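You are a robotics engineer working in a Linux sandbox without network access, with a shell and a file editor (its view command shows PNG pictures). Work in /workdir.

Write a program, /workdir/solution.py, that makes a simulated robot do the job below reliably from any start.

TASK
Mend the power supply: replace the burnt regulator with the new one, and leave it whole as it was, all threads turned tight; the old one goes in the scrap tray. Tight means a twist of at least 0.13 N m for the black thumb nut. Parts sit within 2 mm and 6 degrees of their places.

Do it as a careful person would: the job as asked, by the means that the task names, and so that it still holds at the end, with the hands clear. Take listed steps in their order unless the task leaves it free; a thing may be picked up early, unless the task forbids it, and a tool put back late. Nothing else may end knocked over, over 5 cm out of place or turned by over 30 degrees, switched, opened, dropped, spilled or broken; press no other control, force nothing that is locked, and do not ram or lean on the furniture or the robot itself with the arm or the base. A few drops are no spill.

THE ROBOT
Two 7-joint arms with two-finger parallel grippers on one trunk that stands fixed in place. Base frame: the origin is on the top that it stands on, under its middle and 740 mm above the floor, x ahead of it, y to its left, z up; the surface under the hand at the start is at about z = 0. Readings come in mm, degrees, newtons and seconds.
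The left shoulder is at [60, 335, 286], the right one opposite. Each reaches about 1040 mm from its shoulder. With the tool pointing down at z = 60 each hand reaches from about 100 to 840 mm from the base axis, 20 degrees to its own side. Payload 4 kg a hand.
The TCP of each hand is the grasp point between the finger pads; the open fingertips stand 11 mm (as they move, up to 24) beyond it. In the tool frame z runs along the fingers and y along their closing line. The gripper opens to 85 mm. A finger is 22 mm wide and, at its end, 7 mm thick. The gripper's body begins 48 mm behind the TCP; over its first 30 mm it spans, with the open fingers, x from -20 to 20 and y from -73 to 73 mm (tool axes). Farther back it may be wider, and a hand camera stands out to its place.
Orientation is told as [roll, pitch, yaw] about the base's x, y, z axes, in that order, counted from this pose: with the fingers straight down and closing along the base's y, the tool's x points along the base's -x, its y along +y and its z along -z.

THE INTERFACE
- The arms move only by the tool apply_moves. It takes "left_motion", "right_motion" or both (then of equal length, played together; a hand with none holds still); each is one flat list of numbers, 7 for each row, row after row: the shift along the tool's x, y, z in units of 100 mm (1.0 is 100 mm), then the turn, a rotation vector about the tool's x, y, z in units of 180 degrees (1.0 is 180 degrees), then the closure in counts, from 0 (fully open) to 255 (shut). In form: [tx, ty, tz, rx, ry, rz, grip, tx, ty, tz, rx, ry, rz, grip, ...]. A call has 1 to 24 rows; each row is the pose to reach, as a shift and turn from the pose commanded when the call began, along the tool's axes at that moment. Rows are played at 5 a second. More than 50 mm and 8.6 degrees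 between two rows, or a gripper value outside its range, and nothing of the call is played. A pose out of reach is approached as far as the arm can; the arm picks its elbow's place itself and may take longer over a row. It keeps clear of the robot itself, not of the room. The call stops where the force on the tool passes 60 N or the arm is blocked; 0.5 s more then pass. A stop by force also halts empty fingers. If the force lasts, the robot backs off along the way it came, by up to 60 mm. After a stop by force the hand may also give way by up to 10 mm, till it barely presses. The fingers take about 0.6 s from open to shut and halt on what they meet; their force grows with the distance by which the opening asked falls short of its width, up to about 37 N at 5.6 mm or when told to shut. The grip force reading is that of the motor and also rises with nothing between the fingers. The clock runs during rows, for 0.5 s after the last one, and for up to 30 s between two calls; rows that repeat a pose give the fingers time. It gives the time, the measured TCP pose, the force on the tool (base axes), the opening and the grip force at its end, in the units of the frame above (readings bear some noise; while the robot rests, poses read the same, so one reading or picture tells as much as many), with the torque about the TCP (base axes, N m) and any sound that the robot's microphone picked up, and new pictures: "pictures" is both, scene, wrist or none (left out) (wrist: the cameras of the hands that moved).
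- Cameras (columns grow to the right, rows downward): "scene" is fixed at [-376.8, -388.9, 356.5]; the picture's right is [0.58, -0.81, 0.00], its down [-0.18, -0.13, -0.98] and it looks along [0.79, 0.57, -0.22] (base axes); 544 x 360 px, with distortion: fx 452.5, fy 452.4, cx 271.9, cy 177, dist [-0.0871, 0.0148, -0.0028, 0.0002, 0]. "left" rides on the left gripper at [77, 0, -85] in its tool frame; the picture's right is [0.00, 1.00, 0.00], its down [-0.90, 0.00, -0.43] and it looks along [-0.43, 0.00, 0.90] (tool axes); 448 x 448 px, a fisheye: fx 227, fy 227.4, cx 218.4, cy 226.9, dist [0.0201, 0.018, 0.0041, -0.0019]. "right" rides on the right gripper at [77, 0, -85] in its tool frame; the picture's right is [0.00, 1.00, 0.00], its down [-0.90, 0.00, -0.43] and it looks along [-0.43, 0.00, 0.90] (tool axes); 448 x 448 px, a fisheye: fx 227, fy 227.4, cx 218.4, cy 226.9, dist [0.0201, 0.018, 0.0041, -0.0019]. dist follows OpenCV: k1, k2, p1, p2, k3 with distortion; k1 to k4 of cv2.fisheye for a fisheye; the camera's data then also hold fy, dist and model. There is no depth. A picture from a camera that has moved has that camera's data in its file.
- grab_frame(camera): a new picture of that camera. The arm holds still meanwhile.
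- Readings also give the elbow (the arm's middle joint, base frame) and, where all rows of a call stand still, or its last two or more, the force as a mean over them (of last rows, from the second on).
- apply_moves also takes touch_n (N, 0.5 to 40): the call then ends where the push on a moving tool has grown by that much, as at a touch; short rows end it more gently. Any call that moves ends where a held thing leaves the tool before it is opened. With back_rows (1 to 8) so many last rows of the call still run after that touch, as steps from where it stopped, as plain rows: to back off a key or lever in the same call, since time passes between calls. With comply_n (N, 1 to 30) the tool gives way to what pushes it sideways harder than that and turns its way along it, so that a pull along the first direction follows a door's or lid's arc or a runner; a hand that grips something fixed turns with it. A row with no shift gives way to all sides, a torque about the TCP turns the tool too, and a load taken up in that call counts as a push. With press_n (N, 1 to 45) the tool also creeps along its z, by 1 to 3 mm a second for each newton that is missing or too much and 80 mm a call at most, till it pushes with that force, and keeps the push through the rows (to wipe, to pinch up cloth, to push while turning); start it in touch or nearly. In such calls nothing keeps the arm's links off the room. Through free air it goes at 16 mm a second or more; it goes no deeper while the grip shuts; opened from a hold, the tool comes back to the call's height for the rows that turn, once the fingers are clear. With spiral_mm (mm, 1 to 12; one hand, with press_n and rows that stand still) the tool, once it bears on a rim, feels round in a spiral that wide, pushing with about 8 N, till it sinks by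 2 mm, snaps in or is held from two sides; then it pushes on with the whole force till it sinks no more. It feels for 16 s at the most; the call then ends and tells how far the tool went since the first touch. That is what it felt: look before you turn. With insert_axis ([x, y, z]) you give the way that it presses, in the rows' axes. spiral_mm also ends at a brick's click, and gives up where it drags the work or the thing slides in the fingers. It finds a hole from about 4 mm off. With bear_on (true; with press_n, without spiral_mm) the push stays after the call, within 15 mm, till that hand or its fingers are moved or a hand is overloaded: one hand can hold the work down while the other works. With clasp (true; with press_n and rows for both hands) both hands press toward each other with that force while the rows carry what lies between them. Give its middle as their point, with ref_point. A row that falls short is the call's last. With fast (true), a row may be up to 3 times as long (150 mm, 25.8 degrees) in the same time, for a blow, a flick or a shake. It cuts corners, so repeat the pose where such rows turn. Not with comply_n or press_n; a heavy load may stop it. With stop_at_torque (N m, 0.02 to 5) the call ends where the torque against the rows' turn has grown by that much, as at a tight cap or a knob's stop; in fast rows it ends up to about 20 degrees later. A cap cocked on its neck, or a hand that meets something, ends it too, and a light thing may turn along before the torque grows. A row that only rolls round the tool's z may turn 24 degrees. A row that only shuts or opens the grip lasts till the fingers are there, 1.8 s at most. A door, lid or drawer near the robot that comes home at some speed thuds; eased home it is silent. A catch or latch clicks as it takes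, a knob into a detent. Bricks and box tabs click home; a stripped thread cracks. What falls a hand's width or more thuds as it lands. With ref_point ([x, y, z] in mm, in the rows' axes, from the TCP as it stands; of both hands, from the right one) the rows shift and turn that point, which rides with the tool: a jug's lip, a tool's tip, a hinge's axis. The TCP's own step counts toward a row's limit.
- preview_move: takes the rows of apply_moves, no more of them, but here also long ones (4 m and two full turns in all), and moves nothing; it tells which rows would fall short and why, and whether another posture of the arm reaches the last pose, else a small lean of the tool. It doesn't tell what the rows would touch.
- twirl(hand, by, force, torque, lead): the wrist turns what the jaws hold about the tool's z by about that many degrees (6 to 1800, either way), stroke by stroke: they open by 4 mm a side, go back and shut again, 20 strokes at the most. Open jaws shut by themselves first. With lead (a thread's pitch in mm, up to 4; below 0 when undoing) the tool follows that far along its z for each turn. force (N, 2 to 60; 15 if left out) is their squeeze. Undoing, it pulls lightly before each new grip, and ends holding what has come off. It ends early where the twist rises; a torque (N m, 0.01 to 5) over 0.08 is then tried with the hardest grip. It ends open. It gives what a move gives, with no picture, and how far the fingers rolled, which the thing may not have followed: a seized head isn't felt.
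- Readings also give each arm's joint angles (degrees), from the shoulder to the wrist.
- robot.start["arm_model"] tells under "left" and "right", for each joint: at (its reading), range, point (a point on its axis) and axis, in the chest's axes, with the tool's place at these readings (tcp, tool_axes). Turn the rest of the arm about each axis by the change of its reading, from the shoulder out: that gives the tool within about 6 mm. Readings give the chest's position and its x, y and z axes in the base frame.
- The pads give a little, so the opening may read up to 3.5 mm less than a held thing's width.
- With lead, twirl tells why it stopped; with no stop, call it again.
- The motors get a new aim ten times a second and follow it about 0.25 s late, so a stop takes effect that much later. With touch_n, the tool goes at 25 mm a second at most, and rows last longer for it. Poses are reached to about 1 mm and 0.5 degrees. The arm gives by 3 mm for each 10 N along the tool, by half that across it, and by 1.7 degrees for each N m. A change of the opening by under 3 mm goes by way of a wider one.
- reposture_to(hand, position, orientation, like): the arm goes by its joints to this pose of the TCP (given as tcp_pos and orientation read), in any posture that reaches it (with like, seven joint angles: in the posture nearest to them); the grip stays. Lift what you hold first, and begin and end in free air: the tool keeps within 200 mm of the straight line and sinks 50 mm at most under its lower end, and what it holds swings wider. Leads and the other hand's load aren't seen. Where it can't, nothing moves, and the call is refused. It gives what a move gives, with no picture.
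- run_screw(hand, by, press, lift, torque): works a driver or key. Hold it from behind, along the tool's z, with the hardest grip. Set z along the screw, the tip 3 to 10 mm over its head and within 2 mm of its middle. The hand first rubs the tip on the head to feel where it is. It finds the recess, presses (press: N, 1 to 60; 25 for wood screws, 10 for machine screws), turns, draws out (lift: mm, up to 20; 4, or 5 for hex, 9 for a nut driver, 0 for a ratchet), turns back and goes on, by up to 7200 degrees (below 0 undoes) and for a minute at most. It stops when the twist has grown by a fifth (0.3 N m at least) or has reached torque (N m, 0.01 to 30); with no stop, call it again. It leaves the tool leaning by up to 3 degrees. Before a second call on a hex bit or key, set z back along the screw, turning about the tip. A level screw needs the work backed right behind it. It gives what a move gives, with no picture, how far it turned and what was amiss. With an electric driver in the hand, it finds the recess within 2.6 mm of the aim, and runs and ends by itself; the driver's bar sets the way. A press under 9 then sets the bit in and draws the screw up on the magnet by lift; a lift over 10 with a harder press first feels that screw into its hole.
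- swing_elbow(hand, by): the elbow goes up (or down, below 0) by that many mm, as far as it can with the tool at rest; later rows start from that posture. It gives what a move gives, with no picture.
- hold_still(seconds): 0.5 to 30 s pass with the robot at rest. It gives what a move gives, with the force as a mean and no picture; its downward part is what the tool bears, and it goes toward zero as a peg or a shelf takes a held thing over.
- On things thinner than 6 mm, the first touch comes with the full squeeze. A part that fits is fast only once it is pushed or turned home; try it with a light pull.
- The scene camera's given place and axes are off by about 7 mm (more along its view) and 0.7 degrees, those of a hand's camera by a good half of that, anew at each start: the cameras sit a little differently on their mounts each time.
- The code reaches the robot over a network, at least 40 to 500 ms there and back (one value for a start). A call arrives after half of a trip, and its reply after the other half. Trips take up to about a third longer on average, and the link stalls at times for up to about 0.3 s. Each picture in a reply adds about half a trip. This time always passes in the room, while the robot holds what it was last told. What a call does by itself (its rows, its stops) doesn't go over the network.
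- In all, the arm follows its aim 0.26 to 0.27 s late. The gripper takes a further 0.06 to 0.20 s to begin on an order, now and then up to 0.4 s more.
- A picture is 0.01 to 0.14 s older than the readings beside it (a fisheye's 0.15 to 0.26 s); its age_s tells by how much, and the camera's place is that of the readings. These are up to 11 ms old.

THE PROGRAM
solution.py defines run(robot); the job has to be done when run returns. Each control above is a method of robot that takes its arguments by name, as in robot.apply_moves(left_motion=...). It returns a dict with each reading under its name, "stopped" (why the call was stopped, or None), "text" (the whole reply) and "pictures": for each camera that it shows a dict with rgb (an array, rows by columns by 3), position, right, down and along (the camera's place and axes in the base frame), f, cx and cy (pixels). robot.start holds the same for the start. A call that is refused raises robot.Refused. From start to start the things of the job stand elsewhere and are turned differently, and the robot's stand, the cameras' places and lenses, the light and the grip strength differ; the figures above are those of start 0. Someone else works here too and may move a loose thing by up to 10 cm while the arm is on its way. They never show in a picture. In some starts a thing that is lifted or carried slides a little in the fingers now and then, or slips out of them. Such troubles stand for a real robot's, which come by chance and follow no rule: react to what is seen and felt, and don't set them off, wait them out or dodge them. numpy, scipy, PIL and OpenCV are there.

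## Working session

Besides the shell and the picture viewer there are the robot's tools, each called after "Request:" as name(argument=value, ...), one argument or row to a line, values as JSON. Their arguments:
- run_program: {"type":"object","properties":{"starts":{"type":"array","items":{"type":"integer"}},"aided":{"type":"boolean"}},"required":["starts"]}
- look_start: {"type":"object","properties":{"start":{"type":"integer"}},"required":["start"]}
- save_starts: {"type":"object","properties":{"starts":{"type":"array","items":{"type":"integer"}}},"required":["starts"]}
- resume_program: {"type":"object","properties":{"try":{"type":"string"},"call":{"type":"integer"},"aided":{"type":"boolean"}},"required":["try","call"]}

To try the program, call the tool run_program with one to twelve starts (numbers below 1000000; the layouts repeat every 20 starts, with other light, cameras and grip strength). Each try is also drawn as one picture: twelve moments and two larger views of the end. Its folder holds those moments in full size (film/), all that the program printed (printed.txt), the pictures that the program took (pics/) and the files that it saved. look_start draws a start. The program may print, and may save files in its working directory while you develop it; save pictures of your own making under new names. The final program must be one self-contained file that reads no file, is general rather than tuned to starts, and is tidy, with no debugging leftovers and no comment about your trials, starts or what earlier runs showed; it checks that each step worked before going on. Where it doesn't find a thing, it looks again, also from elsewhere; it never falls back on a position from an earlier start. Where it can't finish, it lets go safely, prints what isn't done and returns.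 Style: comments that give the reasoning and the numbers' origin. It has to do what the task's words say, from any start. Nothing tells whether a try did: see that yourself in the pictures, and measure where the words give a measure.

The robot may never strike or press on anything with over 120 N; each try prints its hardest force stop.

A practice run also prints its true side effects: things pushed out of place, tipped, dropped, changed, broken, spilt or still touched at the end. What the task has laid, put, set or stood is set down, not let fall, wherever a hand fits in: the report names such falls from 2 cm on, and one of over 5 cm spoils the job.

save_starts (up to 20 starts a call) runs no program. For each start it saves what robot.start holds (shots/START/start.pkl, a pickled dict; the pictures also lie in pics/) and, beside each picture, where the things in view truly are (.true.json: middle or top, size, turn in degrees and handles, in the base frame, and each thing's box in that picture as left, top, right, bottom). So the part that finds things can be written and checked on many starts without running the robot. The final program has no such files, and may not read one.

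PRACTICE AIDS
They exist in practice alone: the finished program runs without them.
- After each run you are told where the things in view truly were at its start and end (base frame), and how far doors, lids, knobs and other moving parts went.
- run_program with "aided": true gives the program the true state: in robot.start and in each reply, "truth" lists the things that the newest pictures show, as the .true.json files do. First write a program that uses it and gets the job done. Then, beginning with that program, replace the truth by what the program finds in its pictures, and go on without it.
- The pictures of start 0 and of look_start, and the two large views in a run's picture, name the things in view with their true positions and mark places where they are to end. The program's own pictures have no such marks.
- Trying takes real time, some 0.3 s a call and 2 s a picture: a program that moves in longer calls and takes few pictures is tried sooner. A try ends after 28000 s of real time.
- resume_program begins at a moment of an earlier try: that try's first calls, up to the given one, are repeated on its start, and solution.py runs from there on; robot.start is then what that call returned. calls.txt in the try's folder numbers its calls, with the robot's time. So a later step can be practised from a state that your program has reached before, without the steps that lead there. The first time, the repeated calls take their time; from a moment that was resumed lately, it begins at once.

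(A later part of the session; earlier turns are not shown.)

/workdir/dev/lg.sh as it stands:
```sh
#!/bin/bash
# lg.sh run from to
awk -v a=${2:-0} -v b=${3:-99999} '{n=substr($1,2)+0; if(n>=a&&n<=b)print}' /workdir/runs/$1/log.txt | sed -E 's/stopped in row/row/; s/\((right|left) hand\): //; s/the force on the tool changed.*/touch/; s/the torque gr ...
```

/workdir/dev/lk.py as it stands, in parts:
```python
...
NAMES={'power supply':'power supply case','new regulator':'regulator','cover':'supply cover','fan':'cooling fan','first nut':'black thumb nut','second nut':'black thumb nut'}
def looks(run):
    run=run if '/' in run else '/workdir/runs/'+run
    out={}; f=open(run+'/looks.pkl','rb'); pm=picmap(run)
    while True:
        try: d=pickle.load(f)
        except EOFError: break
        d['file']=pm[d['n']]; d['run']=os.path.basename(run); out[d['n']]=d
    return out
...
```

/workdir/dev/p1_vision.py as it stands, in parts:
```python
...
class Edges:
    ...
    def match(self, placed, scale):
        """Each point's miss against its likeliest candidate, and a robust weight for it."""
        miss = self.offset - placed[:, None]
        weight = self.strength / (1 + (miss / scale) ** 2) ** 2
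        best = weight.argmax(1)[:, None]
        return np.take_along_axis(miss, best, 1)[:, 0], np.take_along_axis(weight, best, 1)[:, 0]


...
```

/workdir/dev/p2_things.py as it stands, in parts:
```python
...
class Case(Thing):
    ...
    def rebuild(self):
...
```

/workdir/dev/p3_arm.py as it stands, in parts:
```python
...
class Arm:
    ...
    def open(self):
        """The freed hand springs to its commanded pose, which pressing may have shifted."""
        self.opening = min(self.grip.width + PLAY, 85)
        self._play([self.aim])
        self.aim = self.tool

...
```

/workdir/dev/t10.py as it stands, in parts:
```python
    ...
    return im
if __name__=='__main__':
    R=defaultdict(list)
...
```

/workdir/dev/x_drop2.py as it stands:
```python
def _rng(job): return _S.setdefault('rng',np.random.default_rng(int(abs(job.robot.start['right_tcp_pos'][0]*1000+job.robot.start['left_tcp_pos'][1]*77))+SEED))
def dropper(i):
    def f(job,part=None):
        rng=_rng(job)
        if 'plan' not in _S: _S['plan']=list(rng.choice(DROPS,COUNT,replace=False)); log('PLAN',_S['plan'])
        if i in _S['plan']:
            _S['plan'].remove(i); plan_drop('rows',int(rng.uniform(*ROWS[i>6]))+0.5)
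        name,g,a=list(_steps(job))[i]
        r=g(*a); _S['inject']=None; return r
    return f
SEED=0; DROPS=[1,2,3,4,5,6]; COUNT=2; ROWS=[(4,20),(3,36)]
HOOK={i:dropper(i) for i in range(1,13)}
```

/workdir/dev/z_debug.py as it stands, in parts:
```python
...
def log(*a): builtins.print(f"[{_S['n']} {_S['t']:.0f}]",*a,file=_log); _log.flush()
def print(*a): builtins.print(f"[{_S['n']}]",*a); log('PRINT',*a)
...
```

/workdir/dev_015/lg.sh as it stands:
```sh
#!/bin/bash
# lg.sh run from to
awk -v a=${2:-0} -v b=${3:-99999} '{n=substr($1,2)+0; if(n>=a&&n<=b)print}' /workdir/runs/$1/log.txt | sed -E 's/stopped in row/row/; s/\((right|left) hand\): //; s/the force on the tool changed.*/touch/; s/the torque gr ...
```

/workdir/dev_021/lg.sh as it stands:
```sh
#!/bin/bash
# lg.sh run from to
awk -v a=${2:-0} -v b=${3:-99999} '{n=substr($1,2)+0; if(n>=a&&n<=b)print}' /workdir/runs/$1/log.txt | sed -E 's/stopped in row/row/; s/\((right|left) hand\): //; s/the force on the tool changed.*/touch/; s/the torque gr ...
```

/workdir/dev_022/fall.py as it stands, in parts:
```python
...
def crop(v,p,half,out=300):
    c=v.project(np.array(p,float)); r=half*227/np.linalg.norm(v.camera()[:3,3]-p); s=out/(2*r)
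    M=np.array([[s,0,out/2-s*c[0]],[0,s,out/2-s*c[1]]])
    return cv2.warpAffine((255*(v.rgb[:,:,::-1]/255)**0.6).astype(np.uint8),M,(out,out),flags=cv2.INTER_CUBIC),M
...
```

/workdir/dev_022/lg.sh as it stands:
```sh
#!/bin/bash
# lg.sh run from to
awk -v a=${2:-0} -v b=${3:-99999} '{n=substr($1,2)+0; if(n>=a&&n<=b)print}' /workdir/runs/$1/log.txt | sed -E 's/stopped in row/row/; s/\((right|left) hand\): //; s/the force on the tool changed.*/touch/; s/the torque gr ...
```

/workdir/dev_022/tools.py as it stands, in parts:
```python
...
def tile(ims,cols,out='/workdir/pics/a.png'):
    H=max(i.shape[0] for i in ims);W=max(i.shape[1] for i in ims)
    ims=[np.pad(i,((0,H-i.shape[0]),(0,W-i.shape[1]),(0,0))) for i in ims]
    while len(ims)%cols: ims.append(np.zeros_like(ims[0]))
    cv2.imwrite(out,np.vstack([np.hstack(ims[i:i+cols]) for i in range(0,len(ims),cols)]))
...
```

```bash
cd /workdir/dev; ./lg.sh 023_start107 300 380 | grep -v preview; echo; ./lg.sh 023_start101 290 470 | grep -v preview; echo; ./lg.sh 023_start103 105 190 | cut -c1-170 | uniq -f2 | head -60
```

```text
[304 532]  hold burnt regulator left 270.1 27.7 77.8 110.6 179.5 turn -14 held [-0.6  0.  29.8] gap 36.1 F [-0.6, 0.9, 1.0]
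[309 539] DROPPED burnt regulator rows 16 304.8 -135.7 135.4 97.3 0.0
[309 539] PRINT Trying again: the burnt regulator slipped out.
[329 559]  sits burnt regulator False 270.2 28.4 0.0 110.8 0.0 0.44 [0.2 2.3 0.  0.  0.  0.2] TRUE [ 322. -160.] z4.0 y-33.0 t0
[329 559]  hunt burnt regulator 4 0.98 n318 [ 321.7 -160.    11.6] t4 TRUE [322.0, -160.0, 11.0] t0 y-33.0
[329 559]  note burnt regulator askew 321.4 -160.4 4.7 147.3 4.0
[330 559]  grip burnt regulator left w36 plain True rest 0 tool 322.8 -158.9 34.3 147.3 176.0 z-of-x -0.01 z-of-y 0.07
[336 602]  hold burnt regulator left 323.4 -159.0 34.3 147.2 176.1 turn 29 held [-0.7  0.  29.7] gap 36.1 F [0.8, 0.4, 0.9]
[338 605]  free_spot 216.0 -112.0 0.0 30.0 0.0
[342 611]  measure burnt regulator 0.85 held [-0.6 -0.4 30.3] 216.1 -112.8 134.8 30.3 0.1 TRUE [ 216. -113.] z133.0 y-150.0 t4
[344 620]   move {'touch_n': 4} [215.9, -112.1, 31.6] [0.2, 0.2, 29.8] F [0.4, 0.4, 0.4] T [-0.01, 0.0, 0.01] gap 36.1 row 7 touch
[348 624]  track burnt regulator True 1.00 216.6 -112.4 0.0 29.7 0.0 TRUE [ 216. -112.] z0.0 y-150.0 t0
[348 624] STEP 6 put the burnt regulator in the scrap tray real 1335
[349 624]  grip burnt regulator left w36 plain True rest 0 tool 216.6 -112.4 29.7 29.7 180.0 z-of-x 0.00 z-of-y 0.00
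[353 627]  track burnt regulator True 0.89 216.5 -112.0 0.0 30.3 0.0 TRUE [ 216. -112.] z0.0 y-150.0 t0
[356 634]  track burnt regulator True 1.00 216.7 -112.2 0.0 30.1 0.0 TRUE [ 216. -112.] z0.0 y-150.0 t0
[360 638]  hold burnt regulator left 217.1 -112.5 30.1 30.3 179.7 turn -79 held [ 0.1  0.  30.1] gap 35.8 F [0.2, 0.0, 0.9]
[366 646]  track scrap tray True 0.84 308.5 -161.1 0.0 95.3 0.0 TRUE [ 307. -163.] z0.0 y-85.0 t0
[366 646]  measure burnt regulator 0.96 held [-0.6 -0.4 32.1] 311.3 -162.5 132.1 95.0 0.2 TRUE [ 311. -164.] z134.0 y-85.0 t0
[368 654]   move {'touch_n': 4} [308.4, -162.6, 34.1] [0.0, 0.0, 94.8] F [0.1, 0.4, 0.5] T [-0.01, -0.02, 0.02] gap 35.8 row 9 touch
[372 658]  track burnt regulator True 1.00 308.2 -163.2 4.0 95.5 0.0 TRUE [ 308. -163.] z4.0 y-85.0 t0
[372 658] PRINT Done: the new regulator is in, the supply is closed, and the burnt one is in the scrap tray.
[373 661] END real 1383

[290 517]  hold heat sink right 281.0 232.3 85.0 -92.0 179.9 turn 19 held [-0.3  0.  23. ] gap 50.1 F [-1.9, 0.6, 0.1]
[292 519]  free_spot 48.0 164.0 0.0 -0.0 0.0
[295 524] DROPPED heat sink rows 10 262.4 226.0 135.7 80.6 0.1
[295 524] PRINT Trying again: the heat sink slipped out.
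[315 543]  sits heat sink False 281.5 232.0 0.0 88.0 0.0 0.20 [-0.8 -0.9  0.   0.   0.  -0.1] TRUE [129. 256.] z0.0 y-110.0 t0
[315 543]  hunt heat sink 4 0.95 n579 [130.  255.2  14.9] t1 TRUE [129.0, 256.0, 14.0] t0 y-110.0
[359 600]  sits heat sink False 281.5 232.0 0.0 88.0 0.0 0.32 [-0.5 -1.   0.   0.   0.   0.2] TRUE [129. 256.] z0.0 y-110.0 t0
[359 600]  hunt heat sink 4 0.90 n406 [131.9 254.1  15.3] t0 TRUE [129.0, 256.0, 14.0] t0 y-110.0
[427 660]  sits heat sink False 281.5 232.0 0.0 88.0 0.0 0.00 [0. 0. 0. 0. 0. 0.] 
[427 660]  hunt heat sink 4 0.53 n148 [477.4  23.2  45.4] t81 TRUE 
[448 712]  sits heat sink False 281.5 232.0 0.0 88.0 0.0 0.25 [ 0.6 -2.5  0.   0.   0.   0. ] 
[448 712]  hunt heat sink 4 0.51 n278 [470.9 147.1  35.7] t111 TRUE 
[469 765]  sits heat sink False 281.5 232.0 0.0 88.0 0.0 0.17 [ 1.  -0.4  0.   0.   0.   0. ] 
[469 765]  hunt heat sink 4 0.89 n309 [132.9 255.4  16.2] t0 TRUE 
[469 765] PRINT Stopped: the heat sink is nowhere to be seen. Not done: take off the heat sink; put the burnt regulator in the scrap tray.
[470 796] END real 2151

[106 210]  free_spot 384.0 128.0 0.0 150.0 0.0
[109 215] DROPPED first nut rows 4 269.5 182.1 135.1 10.3 0.3
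[109 215] PRINT Trying again: the first nut slipped out.
[130 242]  hunt first nut 4 0.83 n134 [260.9 196.3 113.5] t95 TRUE [262.0, 196.0, 114.0] t90 y15.0 | [215.0, 93.0, 109.0] t0 y-119.0
[130 242]  note first nut askew 262.6 190.6 114.0 -73.5 95.2
[131 242]   preview right (row 2: joint 6 at its end; short by 2.0 mm and 7.0 degrees AP
[132 242]   preview right (row 4: joint 6 at its end; short by 12.0 mm and 2.0 degrees AP
[135 281]  parked right
[136 281]   preview left (row 4: joint 4 at its end; short by 92.0 mm and 0.0 degrees; no clear posture reaches the last pose from here; i
[137 281]   preview left (row 8: joint 4 at its end; short by 98.0 mm and 0.0 degrees; no clear posture reaches the last pose from here; i
[138 281]  grip first nut left w22 plain False rest 90 tool 259.8 200.1 129.2 106.5 174.8 z-of-x 0.09 z-of-y -0.00
[144 295]  track power supply True 0.87 244.9 138.5 0.0 61.5 0.0 TRUE [240.2 138.1] z0.0 y-119.0 t0
[149 301]  track power supply True 0.87 242.0 143.1 0.0 61.3 0.0 TRUE [240.2 138.1] z0.0 y-119.0 t0
[154 306]  track power supply True 0.84 237.5 140.0 0.0 61.6 0.0 TRUE [240.2 138.1] z0.0 y-119.0 t0
[159 312]  track power supply True 0.95 237.5 135.1 0.0 61.4 0.0 TRUE [240.2 138.1] z0.0 y-119.0 t0
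[159 312]  calibrated left [ 1.22 -3.4  -6.56 -0.29  0.05 -0.01] 240.4 138.8 0.0 61.5 0.0 [0.88, 0.86, 0.84, 0.95]
[165 324]  hold first nut left 259.0 200.2 129.7 106.6 174.8 turn -39 held [ 8.7  0.  16.5] gap 21.9 F [0.7, 0.3, 0.9]
[169 326]   preview left (row 2: joint 4 at its end; short by 207.0 mm and 40.0 degrees; no clear posture reaches the last pose from he
[170 326]   preview left (row 4: joint 4 at its end; short by 46.0 mm and 21.0 degrees; no clear posture reaches the last pose from her
[172 326]   preview left (row 3: joint 6 at its end; short by 64.0 mm and 6.0 degrees; no clear posture reaches the last pose from here
[173 326]   preview left (row 4: joint 6 at its end; short by 58.0 mm and 7.0 degrees; no clear posture reaches the last pose from here
[173 326] PRINT Stopped: there is no room on the bench for the first nut. Not done: take off the first nut; take off the second nut; take off the cover; take off the fan;
[176 326]   preview left (row 2: joint 4 at its end; short by 207.0 mm and 40.0 degrees; no clear posture reaches the last pose from he
[177 326]   preview left (row 4: joint 4 at its end; short by 46.0 mm and 21.0 degrees; no clear posture reaches the last pose from her
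[179 326]   preview left (row 3: joint 6 at its end; short by 64.0 mm and 6.0 degrees; no clear posture reaches the last pose from here
[180 326]   preview left (row 4: joint 6 at its end; short by 58.0 mm and 7.0 degrees; no clear posture reaches the last pose from here
[181 346]   move {'touch_n': 4} [259.8, 199.9, 129.6] [0.1, 5.2, 106.6] F [-0.2, 0.3, 1.6] T [-0.02, -0.05, 0.0] gap 21.9 row 11 touch
[184 351] END real 595
```

```bash
cd /workdir/dev; ./lg.sh 023_start102 210 312 | cut -c1-260; grep -m1 -A0 '^\[285 ' ../runs/023_start102/log.txt
```

```text
[212 394]  hold cover right 330.6 227.1 130.0 -136.5 179.9 turn -21 held [-0.9  0.  82. ] gap 11.7 F [1.4, -0.6, -0.3]
[214 397]  free_spot 216.0 68.0 0.0 -150.0 0.0
[217 403] DROPPED cover rows 16 250.0 115.3 135.1 -173.0 0.0
[217 403] PRINT Trying again: the cover slipped out.
[237 424]  sits cover False 329.7 226.9 0.0 133.4 0.0 0.25 [-1.7 -4.3  0.   0.   0.   0.2] TRUE [266.  19.] z-5.0 y-6.0 t162
[237 424]  hunt cover 4 0.67 n461 [264.8  15.8  40.6] t157 TRUE [266.0, 19.0, 41.0] t162 y-6.0
[237 424]  note cover askew 267.2 29.9 73.6 -6.2 156.7
[238 424]  grip cover right w76 plain False rest 90 tool 317.6 22.6 69.3 173.8 141.5 z-of-x -0.48 z-of-y 0.40
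[246 472]  hold cover right 318.2 22.5 69.7 174.2 141.5 turn -60 held [-46.2   0.   23.1] gap 77.4 F [-0.4, -0.1, 0.4]
[250 475]  free_spot 265.8 44.2 66.0 120.0 90.0
[255 492]  measure cover 0.50 held [-46.2   0.   23.1] 266.2 43.4 199.3 119.7 90.0 TRUE [247.  72.] z133.0 y-35.0 t88
[257 501]   move {'touch_n': 4} [264.4, 47.2, 118.2] [0.6, 60.2, -59.3] F [0.2, 0.6, 0.3] T [0.07, -0.06, 0.04] gap 77.4 row 9 touch
[259 503] PRINT Trying again: the cover needs another look.
[276 522]   preview right (row 2: joint 6, 7 at its end; short by 2.0 mm and 60.0 degrees AP
[277 522]   preview right (row 3: joint 6, 7 at its end; short by 1.0 mm and 56.0 degrees AP
[278 522]   preview right (row 2: joint 6, 7 at its end; short by 2.0 mm and 36.0 degrees AP
[279 522]   preview right (row 3: joint 6, 7 at its end; short by 1.0 mm and 32.0 degrees AP
[280 522]   preview right (row 2: joint 6, 7 at its end; short by 1.0 mm and 13.0 degrees AP
[281 522]   preview right (row 3: joint 6, 7 at its end; short by 1.0 mm and 8.0 degrees AP
[281 522]  sits cover False 329.7 226.9 0.0 133.4 0.0 0.30 [ 0.1 -4.6  0.   0.   0.   0. ] TRUE [245.  73.] z0.0 y-54.0 t90
[281 522]  hunt cover 3 0.83 n192 [243.8  74.8  66.2] t88 TRUE [245.0, 73.0, 66.0] t90 y-54.0
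[281 522]  note cover askew 264.4 45.3 65.0 -55.1 88.1
[282 522]   preview right (row 2: joint 6, 7 at its end; short by 19.0 mm and 15.0 degrees AP
[283 522]   preview right (row 4: joint 6, 7 at its end; short by 54.0 mm and 18.0 degrees AP
[285 559]   move {} [388.8, -349.9, 344.0] [-0.2, 0.2, -171.9] F [0.0, 0.4, -0.6] T [-0.01, -0.03, -0.01] gap 85.0 row 18 the arm was blocked (upper arm on something the right upper arm leant on somet
[285 559] PRINT Trying again: the hand was stopped.
[288 563]   move {} [263.1, 45.3, 221.6] [0.2, 0.2, 121.8] F [-0.8, 0.3, 0.2] T [0.03, -0.01, 0.0] gap 85.0  hardest press of base, trunk or arm so far: 41 N stops so far: 1
[289 564]   move {} [263.1, 45.3, 221.4] [0.1, 0.2, 121.8] F [-0.9, -0.3, 0.2] T [0.03, 0.01, 0.02] gap 85.0  hardest press of base, trunk or arm so far: 41 N stops so far: 1
[293 568]   move {} [265.3, 45.8, 269.7] [-0.4, 0.1, -158.2] F [0.5, 0.2, 0.8] T [-0.03, 0.03, 0.01] gap 85.0  hardest press of base, trunk or arm so far: 41 N stops so far: 1
[294 569]   move {} [265.3, 45.8, 269.8] [-0.4, 0.1, -158.2] F [-0.4, -0.2, 0.0] T [-0.04, 0.02, -0.01] gap 85.0  hardest press of base, trunk or arm so far: 41 N stops so far: 1
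[298 573]   move {} [265.1, 44.3, 270.3] [0.1, 0.1, -78.5] F [-0.4, 0.1, 0.4] T [-0.02, -0.01, -0.01] gap 85.0  hardest press of base, trunk or arm so far: 41 N stops so far: 1
[299 574]   move {} [265.1, 44.3, 270.4] [0.1, 0.1, -78.6] F [-1.2, 1.1, -0.4] T [-0.04, -0.03, 0.03] gap 85.0  hardest press of base, trunk or arm so far: 41 N stops so far: 1
[301 574]   preview right (row 2: joint 6, 7 at its end; short by 2.0 mm and 60.0 degrees AP
[302 574]   preview right (row 3: joint 6, 7 at its end; short by 0.0 mm and 56.0 degrees AP
[303 574]   preview right (row 2: joint 6, 7 at its end; short by 2.0 mm and 36.0 degrees AP
[304 574]   preview right (row 3: joint 6, 7 at its end; short by 0.0 mm and 32.0 degrees AP
[305 574]   preview right (row 2: joint 6, 7 at its end; short by 1.0 mm and 13.0 degrees AP
[306 574]   preview right (row 3: joint 6, 7 at its end; short by 0.0 mm and 8.0 degrees AP
[306 574]  sits cover False 329.7 226.9 0.0 133.4 0.0 0.26 [-0.7 -4.8  0.   0.   0.   0.1] TRUE [245.  73.] z0.0 y-54.0 t90
[306 574]  hunt cover 3 0.89 n192 [245.2  73.3  66.1] t90 TRUE [245.0, 73.0, 66.0] t90 y-54.0
[306 574]  note cover askew 265.8 43.8 66.0 -55.1 89.9
[307 574]   preview right (row 2: joint 6, 7 at its end; short by 20.0 mm and 17.0 degrees AP
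[308 574]   preview right (row 4: joint 6, 7 at its end; short by 56.0 mm and 20.0 degrees AP
[310 610]   move {} [388.6, -340.1, 341.8] [0.3, 0.0, -169.9] F [0.9, 1.1, 0.3] T [-0.01, 0.01, -0.01] gap 85.0 row 18 the arm was blocked (upper arm on something the right upper arm leant on somethin
[310 610] PRINT Trying again: the hand was stopped.
[285 559]   move {} [388.8, -349.9, 344.0] [-0.2, 0.2, -171.9] F [0.0, 0.4, -0.6] T [-0.01, -0.03, -0.01] gap 85.0 stopped in row 18 (right hand): the arm was blocked (upper arm on something the right upper arm leant on something, up to 59 N hardest press of base, trunk or arm so far: 41 N stops so far: 1
```

```bash
cd /workdir/dev; f(){ ./lg.sh $1 $2 $3 | grep -E 'DROPPED|hunt|note|grip |hold|free_spot|PRINT|parked|touch|measure' | cut -c1-190; echo; }; f 023_start104 200 400; f 023_start111 350 620; f 023_start106 220 430; f 023_start105 240 410
```

```text
[201 410] DROPPED second nut rows 8 225.0 119.6 135.3 -21.1 0.0
[201 410] PRINT Trying again: the second nut slipped out.
[222 437]  hunt second nut 4 0.78 n156 [225.4 137.9  11.4] t77 TRUE [133.0, 152.0, 6.0] t0 y47.0 | [225.0, 134.0, 11.0] t90 y-1.0
[222 437]  note second nut askew 225.7 143.7 10.0 87.6 77.0
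[223 437]  grip second nut right w22 plain False rest 0 tool 225.0 128.5 28.0 -92.4 133.0 z-of-x 0.73 z-of-y -0.00
[229 483]  hold second nut right 225.1 128.8 28.1 -92.2 132.7 turn 17 held [-3.2  0.  23.2] gap 21.6 F [-0.3, -0.7, 0.1]
[231 486]  free_spot 204.0 56.0 0.0 150.0 0.0
[235 495]  measure second nut 0.71 held [-3.2  0.  23.2] 203.8 56.2 135.2 149.8 0.1 TRUE [204.  56.] z135.0 y22.0 t166
[237 503]   move {'touch_n': 4} [191.1, 63.3, 26.4] [-0.1, -29.6, -30.2] F [-0.4, 0.6, 1.1] T [0.02, 0.03, 0.0] gap 21.6 row 5 touch
[239 507] PRINT Trying again: the second nut needs another look.
[260 534]  hunt second nut 4 0.90 n184 [201.   58.5   4.5] t25 TRUE 
[260 534]  note second nut askew 199.8 60.8 -1.0 117.3 25.5
[261 534]  grip second nut right w22 plain False rest 0 tool 204.0 52.7 26.2 -62.7 175.5 z-of-x -0.08 z-of-y -0.00
[267 578]  hold second nut right 204.0 52.0 25.4 -62.4 175.5 turn 48 held [11.8  0.  25.5] gap 21.8 F [-0.5, -0.9, 0.4]
[269 581]  free_spot 192.0 56.0 0.0 -30.0 0.0
[274 591]  measure second nut 0.48 held [11.8  0.  25.5] 192.5 56.4 135.0 -29.9 0.1 TRUE [192.  56.] z133.0 y-123.0 t154
[276 600]   move {'touch_n': 4} [193.9, 54.6, 30.1] [0.0, -30.1, 150.0] F [0.1, 0.1, 0.4] T [-0.02, 0.0, -0.03] gap 21.8 row 7 touch
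[278 603] PRINT Trying again: the second nut needs another look.
[298 625]  hunt second nut 4 0.92 n180 [188.4  59.2   4.6] t24 TRUE [133.0, 152.0, 6.0] t0 y47.0 | [188.0, 58.0, 6.0] t180 y-124.0
[298 625]  note second nut askew 187.0 61.1 -0.9 126.9 24.0
[299 625]  grip second nut right w22 plain False rest 0 tool 192.0 54.4 26.5 -53.1 174.0 z-of-x -0.10 z-of-y -0.00
[307 672]  hold second nut right 192.4 54.3 26.1 -53.0 173.8 turn 56 held [11.6  0.  25.9] gap 22.1 F [-0.2, 0.0, 0.1]
[309 675]  free_spot 192.0 56.0 0.0 -30.0 0.0
[314 685]  measure second nut 0.61 held [11.6  0.  25.9] 192.9 56.0 135.3 -30.1 0.2 TRUE [192.  56.] z132.0 y77.0 t156
[316 694]   move {'touch_n': 4} [194.6, 54.3, 30.3] [-0.1, -30.1, 149.9] F [-0.3, -0.2, 1.2] T [-0.01, 0.02, 0.01] gap 22.1 row 7 touch
[318 697] PRINT Trying again: the second nut needs another look.
[338 719]  hunt second nut 4 0.94 n179 [189.9  57.7   4.8] t20 TRUE [133.0, 152.0, 6.0] t0 y47.0 | [189.0, 58.0, 6.0] t180 y79.0
[338 719]  note second nut askew 191.6 56.5 -0.8 -37.1 20.2
[339 719]  grip second nut right w22 plain False rest 0 tool 186.3 60.4 27.0 -37.1 170.2 z-of-x 0.17 z-of-y -0.00
[345 763]  hold second nut right 186.1 60.2 26.4 -37.5 170.3 turn 70 held [-11.1   0.   25.7] gap 22.1 F [-1.0, 0.3, -0.8]
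[347 766]  free_spot 216.0 92.0 0.0 -120.0 0.0
[351 773]  measure second nut 0.51 held [-11.1   0.   25.7] 216.7 92.2 134.9 -119.8 0.2 TRUE [217.  93.] z132.0 y-5.0 t160
[353 782]   move {'touch_n': 4} [213.8, 89.3, 29.7] [-0.2, 29.9, -120.4] F [-0.4, -0.1, 0.6] T [0.0, 0.02, -0.03] gap 22.1 row 8 touch
[355 786] PRINT Trying again: the second nut needs another look.
[375 810]  hunt second nut 4 0.95 n176 [216.8  95.    4. ] t14 TRUE 
[375 810]  note second nut standing 217.5 95.2 0.0 -121.4 0.0
[376 810]  grip cover right w12 plain True rest 0 tool 290.7 231.2 129.8 -23.4 180.0 z-of-x 0.00 z-of-y 0.00
[386 853]  hold cover right 290.1 230.7 129.7 -23.4 179.8 turn 89 held [-0.2  0.  81.7] gap 12.1 F [-0.5, -2.5, -0.8]
[388 855]  free_spot 408.0 176.0 0.0 60.0 0.0
[392 861]  measure cover 0.79 held [-0.1  0.8 81.6] 407.4 178.3 136.0 60.1 0.1 
[394 870]   move {'touch_n': 4} [408.1, 174.7, 81.6] [-0.1, -0.1, -29.9] F [-0.9, -1.4, 2.0] T [0.05, -0.07, -0.01] gap 12.1 row 9 touch
[399 874]  grip fan right w50 plain True rest 0 tool 290.7 231.1 106.8 -113.2 180.0 z-of-x 0.00 z-of-y 0.00

[351 738] DROPPED burnt regulator rows 14 352.2 129.9 135.0 -169.5 0.1
[351 738] PRINT Trying again: the burnt regulator slipped out.
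[371 763]  hunt burnt regulator 4 0.96 n356 [288.3 117.8   7.7] t176 TRUE [288.0, 119.0, 7.0] t180 y-163.0
[392 823]  hunt burnt regulator 4 0.91 n324 [288.4 117.6   7.7] t172 TRUE [288.0, 119.0, 7.0] t180 y-163.0
[392 823]  note burnt regulator askew 288.7 116.8 14.6 17.0 172.5
[393 823]  grip burnt regulator right w36 plain False rest 90 tool 276.1 110.6 31.7 17.0 149.2 z-of-x -0.49 z-of-y 0.13
[399 867]  hold burnt regulator right 275.6 111.0 32.4 17.3 149.3 turn 133 held [-3.5  0.  22.5] gap 36.8 F [-0.1, 0.0, -0.2]
[403 871]  free_spot 428.5 -141.9 20.0 120.0 90.0
[408 892]  measure burnt regulator 0.48 held [-3.5  0.  22.5] 428.0 -141.3 155.3 120.2 89.8 TRUE [ 432. -148.] z136.0 y167.0 t90
[410 902]   move {'touch_n': 4} [419.7, -126.6, 34.2] [-0.1, 60.1, 120.0] F [-0.5, -0.5, 1.5] T [-0.08, -0.02, 0.04] gap 36.8 row 10 touch
[412 905] PRINT Trying again: the burnt regulator needs another look.
[432 930]  hunt burnt regulator 4 0.86 n200 [ 431.4 -147.1   21. ] t98 TRUE [433.0, -148.0, 20.0] t90 y52.0
[432 930]  note burnt regulator askew 427.2 -141.6 22.0 -52.7 98.1
[433 930]  grip burnt regulator right w36 plain False rest 90 tool 429.3 -144.1 44.7 127.3 171.9 z-of-x -0.14 z-of-y 0.01
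[440 979]  hold burnt regulator right 428.8 -144.5 45.2 127.3 172.0 turn -80 held [ 0.   0.  23.4] gap 36.2 F [0.6, -0.1, 1.4]
[444 983]  free_spot 360.0 -131.0 20.0 90.0 90.0
[448 996]  measure burnt regulator 0.63 held [ 0.   0.  23.4] 359.4 -130.9 155.2 89.9 90.2 TRUE [ 359. -122.] z134.0 y-88.0 t82
[450 1006]   move {'touch_n': 4} [360.5, -130.7, 44.9] [-0.2, -0.1, -90.1] F [-0.6, -0.4, 0.9] T [0.04, 0.01, 0.02] gap 36.2 row 8 touch
[452 1009] PRINT Trying again: the burnt regulator needs another look.
[473 1037]  hunt burnt regulator 4 0.86 n217 [ 361.8 -123.1   21.2] t99 TRUE [360.0, -119.0, 20.0] t90 y90.0
[473 1037]  note burnt regulator askew 361.7 -130.0 22.3 90.3 98.8
[474 1037]  grip burnt regulator right w36 plain False rest 90 tool 360.7 -119.5 43.8 -89.7 170.8 z-of-x -0.15 z-of-y 0.04
[482 1084]  hold burnt regulator right 360.9 -119.0 44.1 -89.7 170.9 turn 55 held [-7.5  0.  23.3] gap 36.1 F [0.3, 0.1, 0.8]
[486 1088]  free_spot 372.0 -131.0 20.0 90.0 90.0
[490 1101]  measure burnt regulator 0.60 held [-7.5  0.  23.3] 372.1 -130.8 154.8 89.8 90.0 TRUE [ 372. -120.] z133.0 y-85.0 t81
[492 1110]   move {'touch_n': 4} [371.2, -123.8, 44.9] [-0.1, -0.2, -89.7] F [0.1, 0.1, 0.1] T [0.03, 0.0, 0.01] gap 36.1 row 7 touch
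[494 1114] PRINT Trying again: the burnt regulator needs another look.
[515 1142]  hunt burnt regulator 4 0.84 n222 [ 371.9 -122.    20.9] t100 TRUE [371.0, -118.0, 20.0] t90 y90.0
[515 1142]  note burnt regulator askew 371.9 -128.9 22.0 90.4 99.5
[516 1142]  grip burnt regulator right w36 plain False rest 90 tool 370.4 -118.2 43.4 -89.6 169.8 z-of-x -0.17 z-of-y 0.06
[524 1189]  hold burnt regulator right 370.2 -118.0 43.7 -89.6 169.6 turn 55 held [-7.1  0.  23.3] gap 36.2 F [-0.6, -0.5, 1.1]
[532 1193]  free_spot 159.5 -10.1 20.0 120.0 90.0
[536 1209]  measure burnt regulator 0.64 held [-7.1  0.  23.3] 158.9 -9.4 155.2 120.0 89.8 TRUE [153.   1.] z131.0 y-63.0 t79
[538 1218]   move {'touch_n': 4} [156.0, -3.9, 47.2] [0.2, -0.1, -60.0] F [0.7, 0.1, 0.5] T [-0.04, 0.03, 0.01] gap 36.2 row 6 touch
[540 1222] PRINT Trying again: the burnt regulator needs another look.
[560 1249]  hunt burnt regulator 4 0.94 n200 [152.7   2.5  21. ] t90 TRUE [152.0, 3.0, 20.0] t90 y120.0
[560 1249]  note burnt regulator askew 156.3 -3.5 21.0 -59.8 90.4
[561 1249]  grip burnt regulator right w36 plain False rest 0 tool 148.7 9.0 41.8 -59.8 149.6 z-of-x -0.51 z-of-y 0.01
[568 1296]  hold burnt regulator right 149.0 8.7 43.1 -59.7 149.6 turn 45 held [-1.1  0.  26.2] gap 35.9 F [-0.9, -0.3, 1.0]
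[570 1300]  free_spot 540.0 -148.0 0.0 -120.0 0.0
[574 1309]  measure burnt regulator 0.44 held [-1.1  0.  26.2] 539.2 -149.0 134.1 -120.2 0.3 TRUE [ 549. -133.] z134.0 y-120.0 t5
[576 1318]   move {'touch_n': 4} [528.8, -166.9, 21.1] [-0.1, 60.4, -120.1] F [-0.2, -0.2, 0.4] T [-0.02, -0.06, -0.01] gap 35.9 row 4 touch
[578 1322] PRINT Trying again: the burnt regulator needs another look.
[600 1344]  hunt burnt regulator 3 1.00 n237 [ 548.6 -133.3    8.8] t3 TRUE [549.0, -132.0, 7.0] t0 y-120.0
[600 1344]  note burnt regulator standing 548.8 -132.9 0.0 -120.2 0.0
[601 1344]  grip burnt regulator right w36 plain True rest 0 tool 548.8 -132.9 29.7 59.8 180.0 z-of-x 0.00 z-of-y 0.00
[613 1401]  hold burnt regulator right 548.8 -131.9 29.4 59.2 179.6 turn -143 held [ 0.5  0.  29.4] gap 35.9 F [0.2, -0.2, 0.1]
[620 1413]  measure burnt regulator 0.91 held [-1.4  0.5 30.3] 360.1 -3.0 133.5 49.9 0.1 TRUE [361.  -2.] z134.0 y50.0 t0

[220 429]  hold cover right 200.9 93.7 129.3 -156.1 179.9 turn -48 held [-0.3 -0.  81.3] gap 12.0 F [0.0, 0.0, 0.5]
[222 432]  free_spot 276.0 -64.0 0.0 -150.0 0.0
[225 439] DROPPED cover rows 20 258.7 -27.5 135.9 -172.2 0.0
[225 439] PRINT Trying again: the cover slipped out.
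[246 464]  hunt cover 4 0.71 n531 [ 247.8 -152.4   33.5] t180 TRUE [248.0, -152.0, 36.0] t180 y-2.0
[267 521]  hunt cover 4 0.67 n482 [ 247.9 -152.1   33.2] t179 TRUE [248.0, -152.0, 36.0] t180 y-2.0
[267 521]  note cover askew 247.3 -151.8 69.2 -1.6 178.9
[272 560]  parked right
[273 560]  grip cover left w76 plain False rest 90 tool 190.5 -150.3 61.3 -1.6 149.0 z-of-x -0.52 z-of-y -0.01
[302 613]  hold cover left 190.4 -150.5 61.0 -1.7 149.0 turn -107 held [-53.    0.   22.3] gap 76.0 F [0.0, -0.2, -0.3]
[310 616]  free_spot 240.0 -84.5 66.0 90.0 90.0
[315 631]  measure cover 0.94 held [-53.    0.   22.3] 240.3 -83.8 200.5 89.9 90.2 TRUE [ 240. -117.] z133.0 y-61.0 t89
[317 640]   move {'touch_n': 4} [240.3, -91.7, 123.9] [-0.2, 60.0, 90.1] F [0.4, 0.3, 0.0] T [0.04, 0.01, -0.01] gap 76.0 row 9 touch
[319 643] PRINT Trying again: the cover needs another look.
[339 667]  hunt cover 4 0.89 n258 [ 241.3 -120.3   66. ] t88 TRUE [241.0, -118.0, 66.0] t90 y-89.0
[339 667]  note cover askew 240.6 -84.4 64.6 91.2 87.8
[340 667]  grip cover left w76 plain False rest 0 tool 241.0 -128.0 125.5 91.2 152.2 z-of-x -0.47 z-of-y -0.01
[349 714]  hold cover left 241.4 -128.7 125.2 91.2 152.1 turn -20 held [-10.8   0.   74.3] gap 75.7 F [0.2, -1.1, 0.7]
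[350 717] PRINT Trying again: the cover slipped out.
[370 739]  hunt cover 4 0.91 n253 [ 241.  -121.8   66. ] t88 TRUE [242.0, -120.0, 66.0] t90 y-89.0
[370 739]  note cover askew 240.2 -85.9 64.6 91.3 87.7
[371 739]  grip cover left w76 plain False rest 0 tool 241.8 -129.4 125.6 91.3 152.3 z-of-x -0.46 z-of-y 0.01
[379 784]  hold cover left 242.0 -129.9 124.8 91.2 152.3 turn -20 held [-11.    0.   73.8] gap 76.1 F [-0.7, -0.4, 0.5]
[381 788]  free_spot 384.0 32.0 0.0 90.0 0.0
[385 795]  measure cover 0.57 held [-11.    0.   73.8] 383.1 31.6 134.3 90.3 0.2 TRUE [384.  31.] z129.0 y-89.0 t2
[387 804]   move {'touch_n': 4} [385.0, 91.1, 49.8] [0.0, 60.2, 90.2] F [0.1, 0.6, -1.2] T [0.04, 0.0, 0.01] gap 76.1 row 7 touch
[389 807] PRINT Trying again: the cover needs another look.
[409 830]  hunt cover 4 0.90 n865 [385.4  32.7  36.3] t0 TRUE [386.0, 33.0, 36.0] t0 y-89.0
[409 830]  note cover standing 385.4 32.7 0.0 91.2 0.0
[410 830]  grip fan left w50 plain True rest 0 tool 200.6 93.9 106.8 113.7 180.0 z-of-x 0.00 z-of-y 0.00
[420 876]  hold fan left 200.2 93.6 106.3 114.2 179.9 turn -6 held [ 0.1  0.  23.3] gap 50.0 F [-0.7, 0.5, 0.5]
[422 878]  free_spot 228.0 -64.0 0.0 120.0 0.0
[426 884]  measure fan 0.94 held [ 0.1  0.2 23.1] 227.8 -63.6 134.7 119.5 0.1 TRUE [228. -64.] z134.0 y-61.0 t0
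[428 893]   move {'touch_n': 4} [227.4, -64.0, 23.4] [-0.1, 0.1, 120.2] F [0.4, 0.3, 0.2] T [0.0, -0.01, -0.02] gap 50.0 row 8 touch

[242 445] DROPPED fan rows 14 473.9 369.3 135.0 164.4 0.0
[242 445] PRINT Trying again: the fan slipped out.
[262 466]  hunt fan 4 0.81 n293 [534.7 348.9  25.4] t90 TRUE [535.0, 348.0, 25.0] t90 y45.0
[283 521]  hunt fan 4 0.73 n270 [534.9 348.4  25. ] t90 TRUE [535.0, 348.0, 25.0] t90 y45.0
[283 521]  note fan askew 529.6 343.1 25.1 50.1 90.0
[284 521]  grip fan left w50 plain False rest 90 tool 524.1 337.3 50.9 -134.9 150.0 z-of-x 0.50 z-of-y -0.01
[290 564]  hold fan left 524.3 337.2 51.8 -134.9 150.1 turn 45 held [-6.5  0.  27.1] gap 49.9 F [0.0, -0.6, 0.1]
[323 567]  free_spot 312.0 27.5 25.0 -108.4 90.0
[327 584]  measure fan 0.67 held [-6.5  0.  27.1] 312.4 27.7 160.4 146.0 89.7 TRUE [312.  20.] z135.0 y-158.0 t90
[329 593]   move {'touch_n': 4} [312.1, 35.7, 52.2] [-0.2, 29.9, 89.8] F [-0.7, -0.6, -0.9] T [0.01, -0.02, 0.01] gap 49.9 row 8 touch
[331 596] PRINT Trying again: the fan needs another look.
[351 616]  hunt fan 4 0.84 n270 [311.8  20.8  24.8] t90 TRUE [312.0, 20.0, 25.0] t90 y-2.0
[351 616]  note fan askew 311.8 28.3 24.9 46.9 90.2
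[352 616]  grip fan left w50 plain False rest 0 tool 311.8 14.3 48.9 89.8 149.8 z-of-x -0.50 z-of-y 0.00
[359 663]  hold fan left 311.9 14.5 49.2 89.5 150.2 turn -39 held [ 0.1 -0.  28. ] gap 50.1 F [-0.1, -0.3, 0.2]
[369 666]  free_spot 360.0 -184.0 0.0 -90.0 0.0
[374 678]  measure fan 1.00 held [ 0.1 -0.  28. ] 360.8 -183.8 135.3 -89.9 0.1 TRUE [ 361. -184.] z136.0 y1.0 t0
[376 686]   move {'touch_n': 4} [335.1, -183.9, 20.1] [0.1, 60.4, -179.7] F [0.1, -0.3, 1.2] T [0.0, 0.0, -0.03] gap 50.1 row 6 touch
[378 690] PRINT Trying again: the fan needs another look.
[402 710]  hunt fan 3 0.94 n396 [ 358.7 -184.     7.8] t2 TRUE [359.0, -184.0, 8.0] t0 y1.0
[402 710]  note fan standing 358.7 -183.9 0.0 -89.1 0.0
[403 710]  grip heat sink left w50 plain True rest 0 tool 450.1 243.0 85.8 103.6 180.0 z-of-x 0.00 z-of-y 0.00
```

```bash
cd /workdir/dev; ./lg.sh 023_start101 316 335 | cut -c1-230 | head -8; sed -n 255,290p ../runs/023_start102/calls.txt | cut -c1-200
```

```text
[316 543]   preview right (row 3: the arm would meet the other arm; short by 34.0 mm and 78.0 degrees; no clear posture reaches the last pose from here; it do
[317 543]   preview right (row 5: the arm would meet the other arm; short by 21.0 mm and 2.0 degrees; no clear posture reaches the last pose from here; it doe
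[318 543]   preview right (row 3: the arm would meet the other arm; short by 34.0 mm and 68.0 degrees; no clear posture reaches the last pose from here; it do
[319 543]   preview right (row 5: the arm would meet the other arm; short by 18.0 mm and 2.0 degrees; no clear posture reaches the last pose from here; it doe
[320 543]   preview right (row 3: the arm would meet the other arm; short by 33.0 mm and 60.0 degrees; no clear posture reaches the last pose from here; it do
[321 543]   preview right (row 5: the arm would meet the other arm; short by 25.0 mm and 2.0 degrees; no clear posture reaches the last pose from here; it doe
[322 543]   preview right (row 3: the arm would meet the other arm; short by 26.0 mm and 38.0 degrees; no clear posture reaches the last pose from here)
[323 543]   preview right (row 5: the arm would meet the other arm; short by 40.0 mm and 4.0 degrees; no clear posture reaches the last pose from here)
255 492.1 s grab_frame
256 498.4 s apply_moves
257 500.7 s apply_moves
258 501.8 s apply_moves
259 503.0 s apply_moves
260 503.1 s preview_move
261 503.2 s preview_move
262 509.3 s apply_moves
263 511.9 s apply_moves
264 512.8 s apply_moves
265 512.9 s grab_frame
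266 513.1 s preview_move
267 513.2 s preview_move
268 516.8 s apply_moves
269 517.7 s apply_moves
270 517.8 s grab_frame
271 518.0 s preview_move
272 518.1 s preview_move
273 521.5 s apply_moves
274 522.4 s apply_moves
275 522.5 s grab_frame
276 522.7 s preview_move
277 522.8 s preview_move
278 522.9 s preview_move
279 523.0 s preview_move
280 523.2 s preview_move
281 523.3 s preview_move
282 553.4 s preview_move
283 553.5 s preview_move
284 553.6 s preview_move
285 558.6 s apply_moves
286 558.7 s preview_move
287 558.8 s preview_move
288 563.1 s apply_moves
289 563.9 s apply_moves
290 564.0 s grab_frame
```

View /workdir/runs/023_start102/film.png

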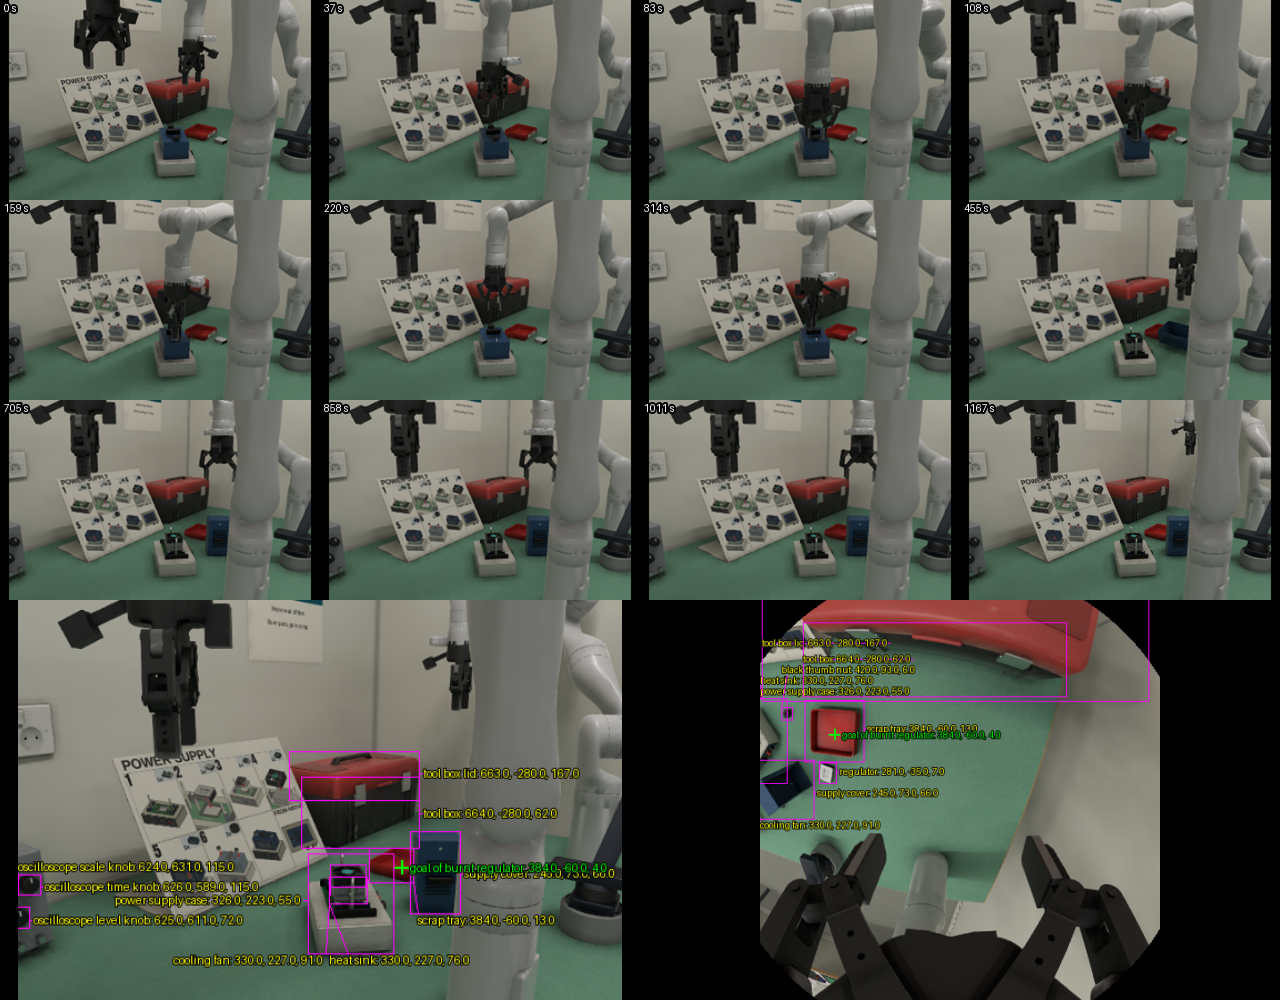

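```bash
cd /workdir/dev; export OMP_NUM_THREADS=1; cat > hunts.py <<'EOF'
from fall import *
from t10 import show
def hunts(pat):
    out=[]
    for run in sorted(glob.glob('/workdir/runs/'+pat)):
        L=looks(run)
        for l in open(run+'/log.txt'):
            m=re.match(r'\[(\d+) \d+\]  hunt (.*?) (\d) ([\d.]+) n(\d+) \[(.*?)\] t(\d+)',l)
            if not m: continue
            n=int(m[1]); ds=[L[k] for k in L if k<=n][-int(m[3]):]; name=m[2]; mid=np.array(m[6].split(),float)
            c=[t for d in ds for t in d['truth'] if t['name']==NAMES.get(name,name) and 'centre' in t]
            t=min(c,key=lambda t:np.linalg.norm(mid-t['centre'])) if c else None
            if t and not (out and out[-1]['true'] and out[-1]['true']['centre']==t['centre'] and out[-1]['run']==os.path.basename(run) and '102' in run):
                out.append(dict(run=os.path.basename(run),n=n,name=name,ds=ds,true=t,mid=mid,score=float(m[4]),tilt=int(m[7])))
    return out
if __name__=='__main__':
    A=hunts(sys.argv[1]); ims=[]
    for i,a in enumerate(A): print(i,a['run'],a['n'],a['name'],len(a['ds']),a['true']['centre'],a['true']['tilt'],'|',a['score'],a['tilt'],round(np.linalg.norm(a['mid']-a['true']['centre'])))
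    for i in map(int,sys.argv[2:]):
        a=A[i]
        for d in a['ds']:
            job,v=rebuild(d); im,M=crop(v,a['true']['centre'],max(job.by[a['name']].size)*1.3+3,190); cv2.putText(im,str(i),(5,15),0,0.5,(0,255,255),1); ims.append(im)
        ims+=[0*ims[0]]*(-len(ims)%4)
    if ims: tile(ims,8)
EOF
python3 hunts.py '023_*' | grep -E 'nut|regul'
```

```text
2 023_start101 229 second nut 4 [284.0, 123.0, 6.0] 0 | 0.92 17 1
10 023_start103 130 first nut 4 [262.0, 196.0, 114.0] 90 | 0.83 95 1
11 023_start104 222 second nut 4 [225.0, 134.0, 11.0] 90 | 0.78 77 4
12 023_start104 298 second nut 4 [188.0, 58.0, 6.0] 180 | 0.92 24 2
13 023_start104 338 second nut 4 [189.0, 58.0, 6.0] 180 | 0.94 20 2
23 023_start106 500 burnt regulator 4 [320.0, -66.0, 7.0] 0 | 0.87 4 2
24 023_start107 217 second nut 4 [337.0, -86.0, 6.0] 0 | 0.93 16 1
25 023_start107 329 burnt regulator 4 [322.0, -160.0, 11.0] 0 | 0.98 4 1
29 023_start109 216 second nut 4 [388.0, 78.0, 6.0] 0 | 0.97 13 2
33 023_start111 231 second nut 4 [250.0, 99.0, 6.0] 0 | 0.99 6 1
34 023_start111 252 second nut 4 [250.0, 99.0, 6.0] 0 | 1.0 13 1
35 023_start111 371 burnt regulator 4 [288.0, 119.0, 7.0] 180 | 0.96 176 1
36 023_start111 392 burnt regulator 4 [288.0, 119.0, 7.0] 180 | 0.91 172 2
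37 023_start111 432 burnt regulator 4 [433.0, -148.0, 20.0] 90 | 0.86 98 2
38 023_start111 473 burnt regulator 4 [360.0, -119.0, 20.0] 90 | 0.86 99 5
39 023_start111 515 burnt regulator 4 [371.0, -118.0, 20.0] 90 | 0.84 100 4
40 023_start111 560 burnt regulator 4 [152.0, 3.0, 20.0] 90 | 0.94 90 1
41 023_start111 600 burnt regulator 3 [549.0, -132.0, 7.0] 0 | 1.0 3 2
```

```bash
cd /workdir/dev; export OMP_NUM_THREADS=1; python3 hunts.py '023_*' 2 24 12 13 10 11 29 33 38 35 > /dev/null
```

```text
(no output)
```

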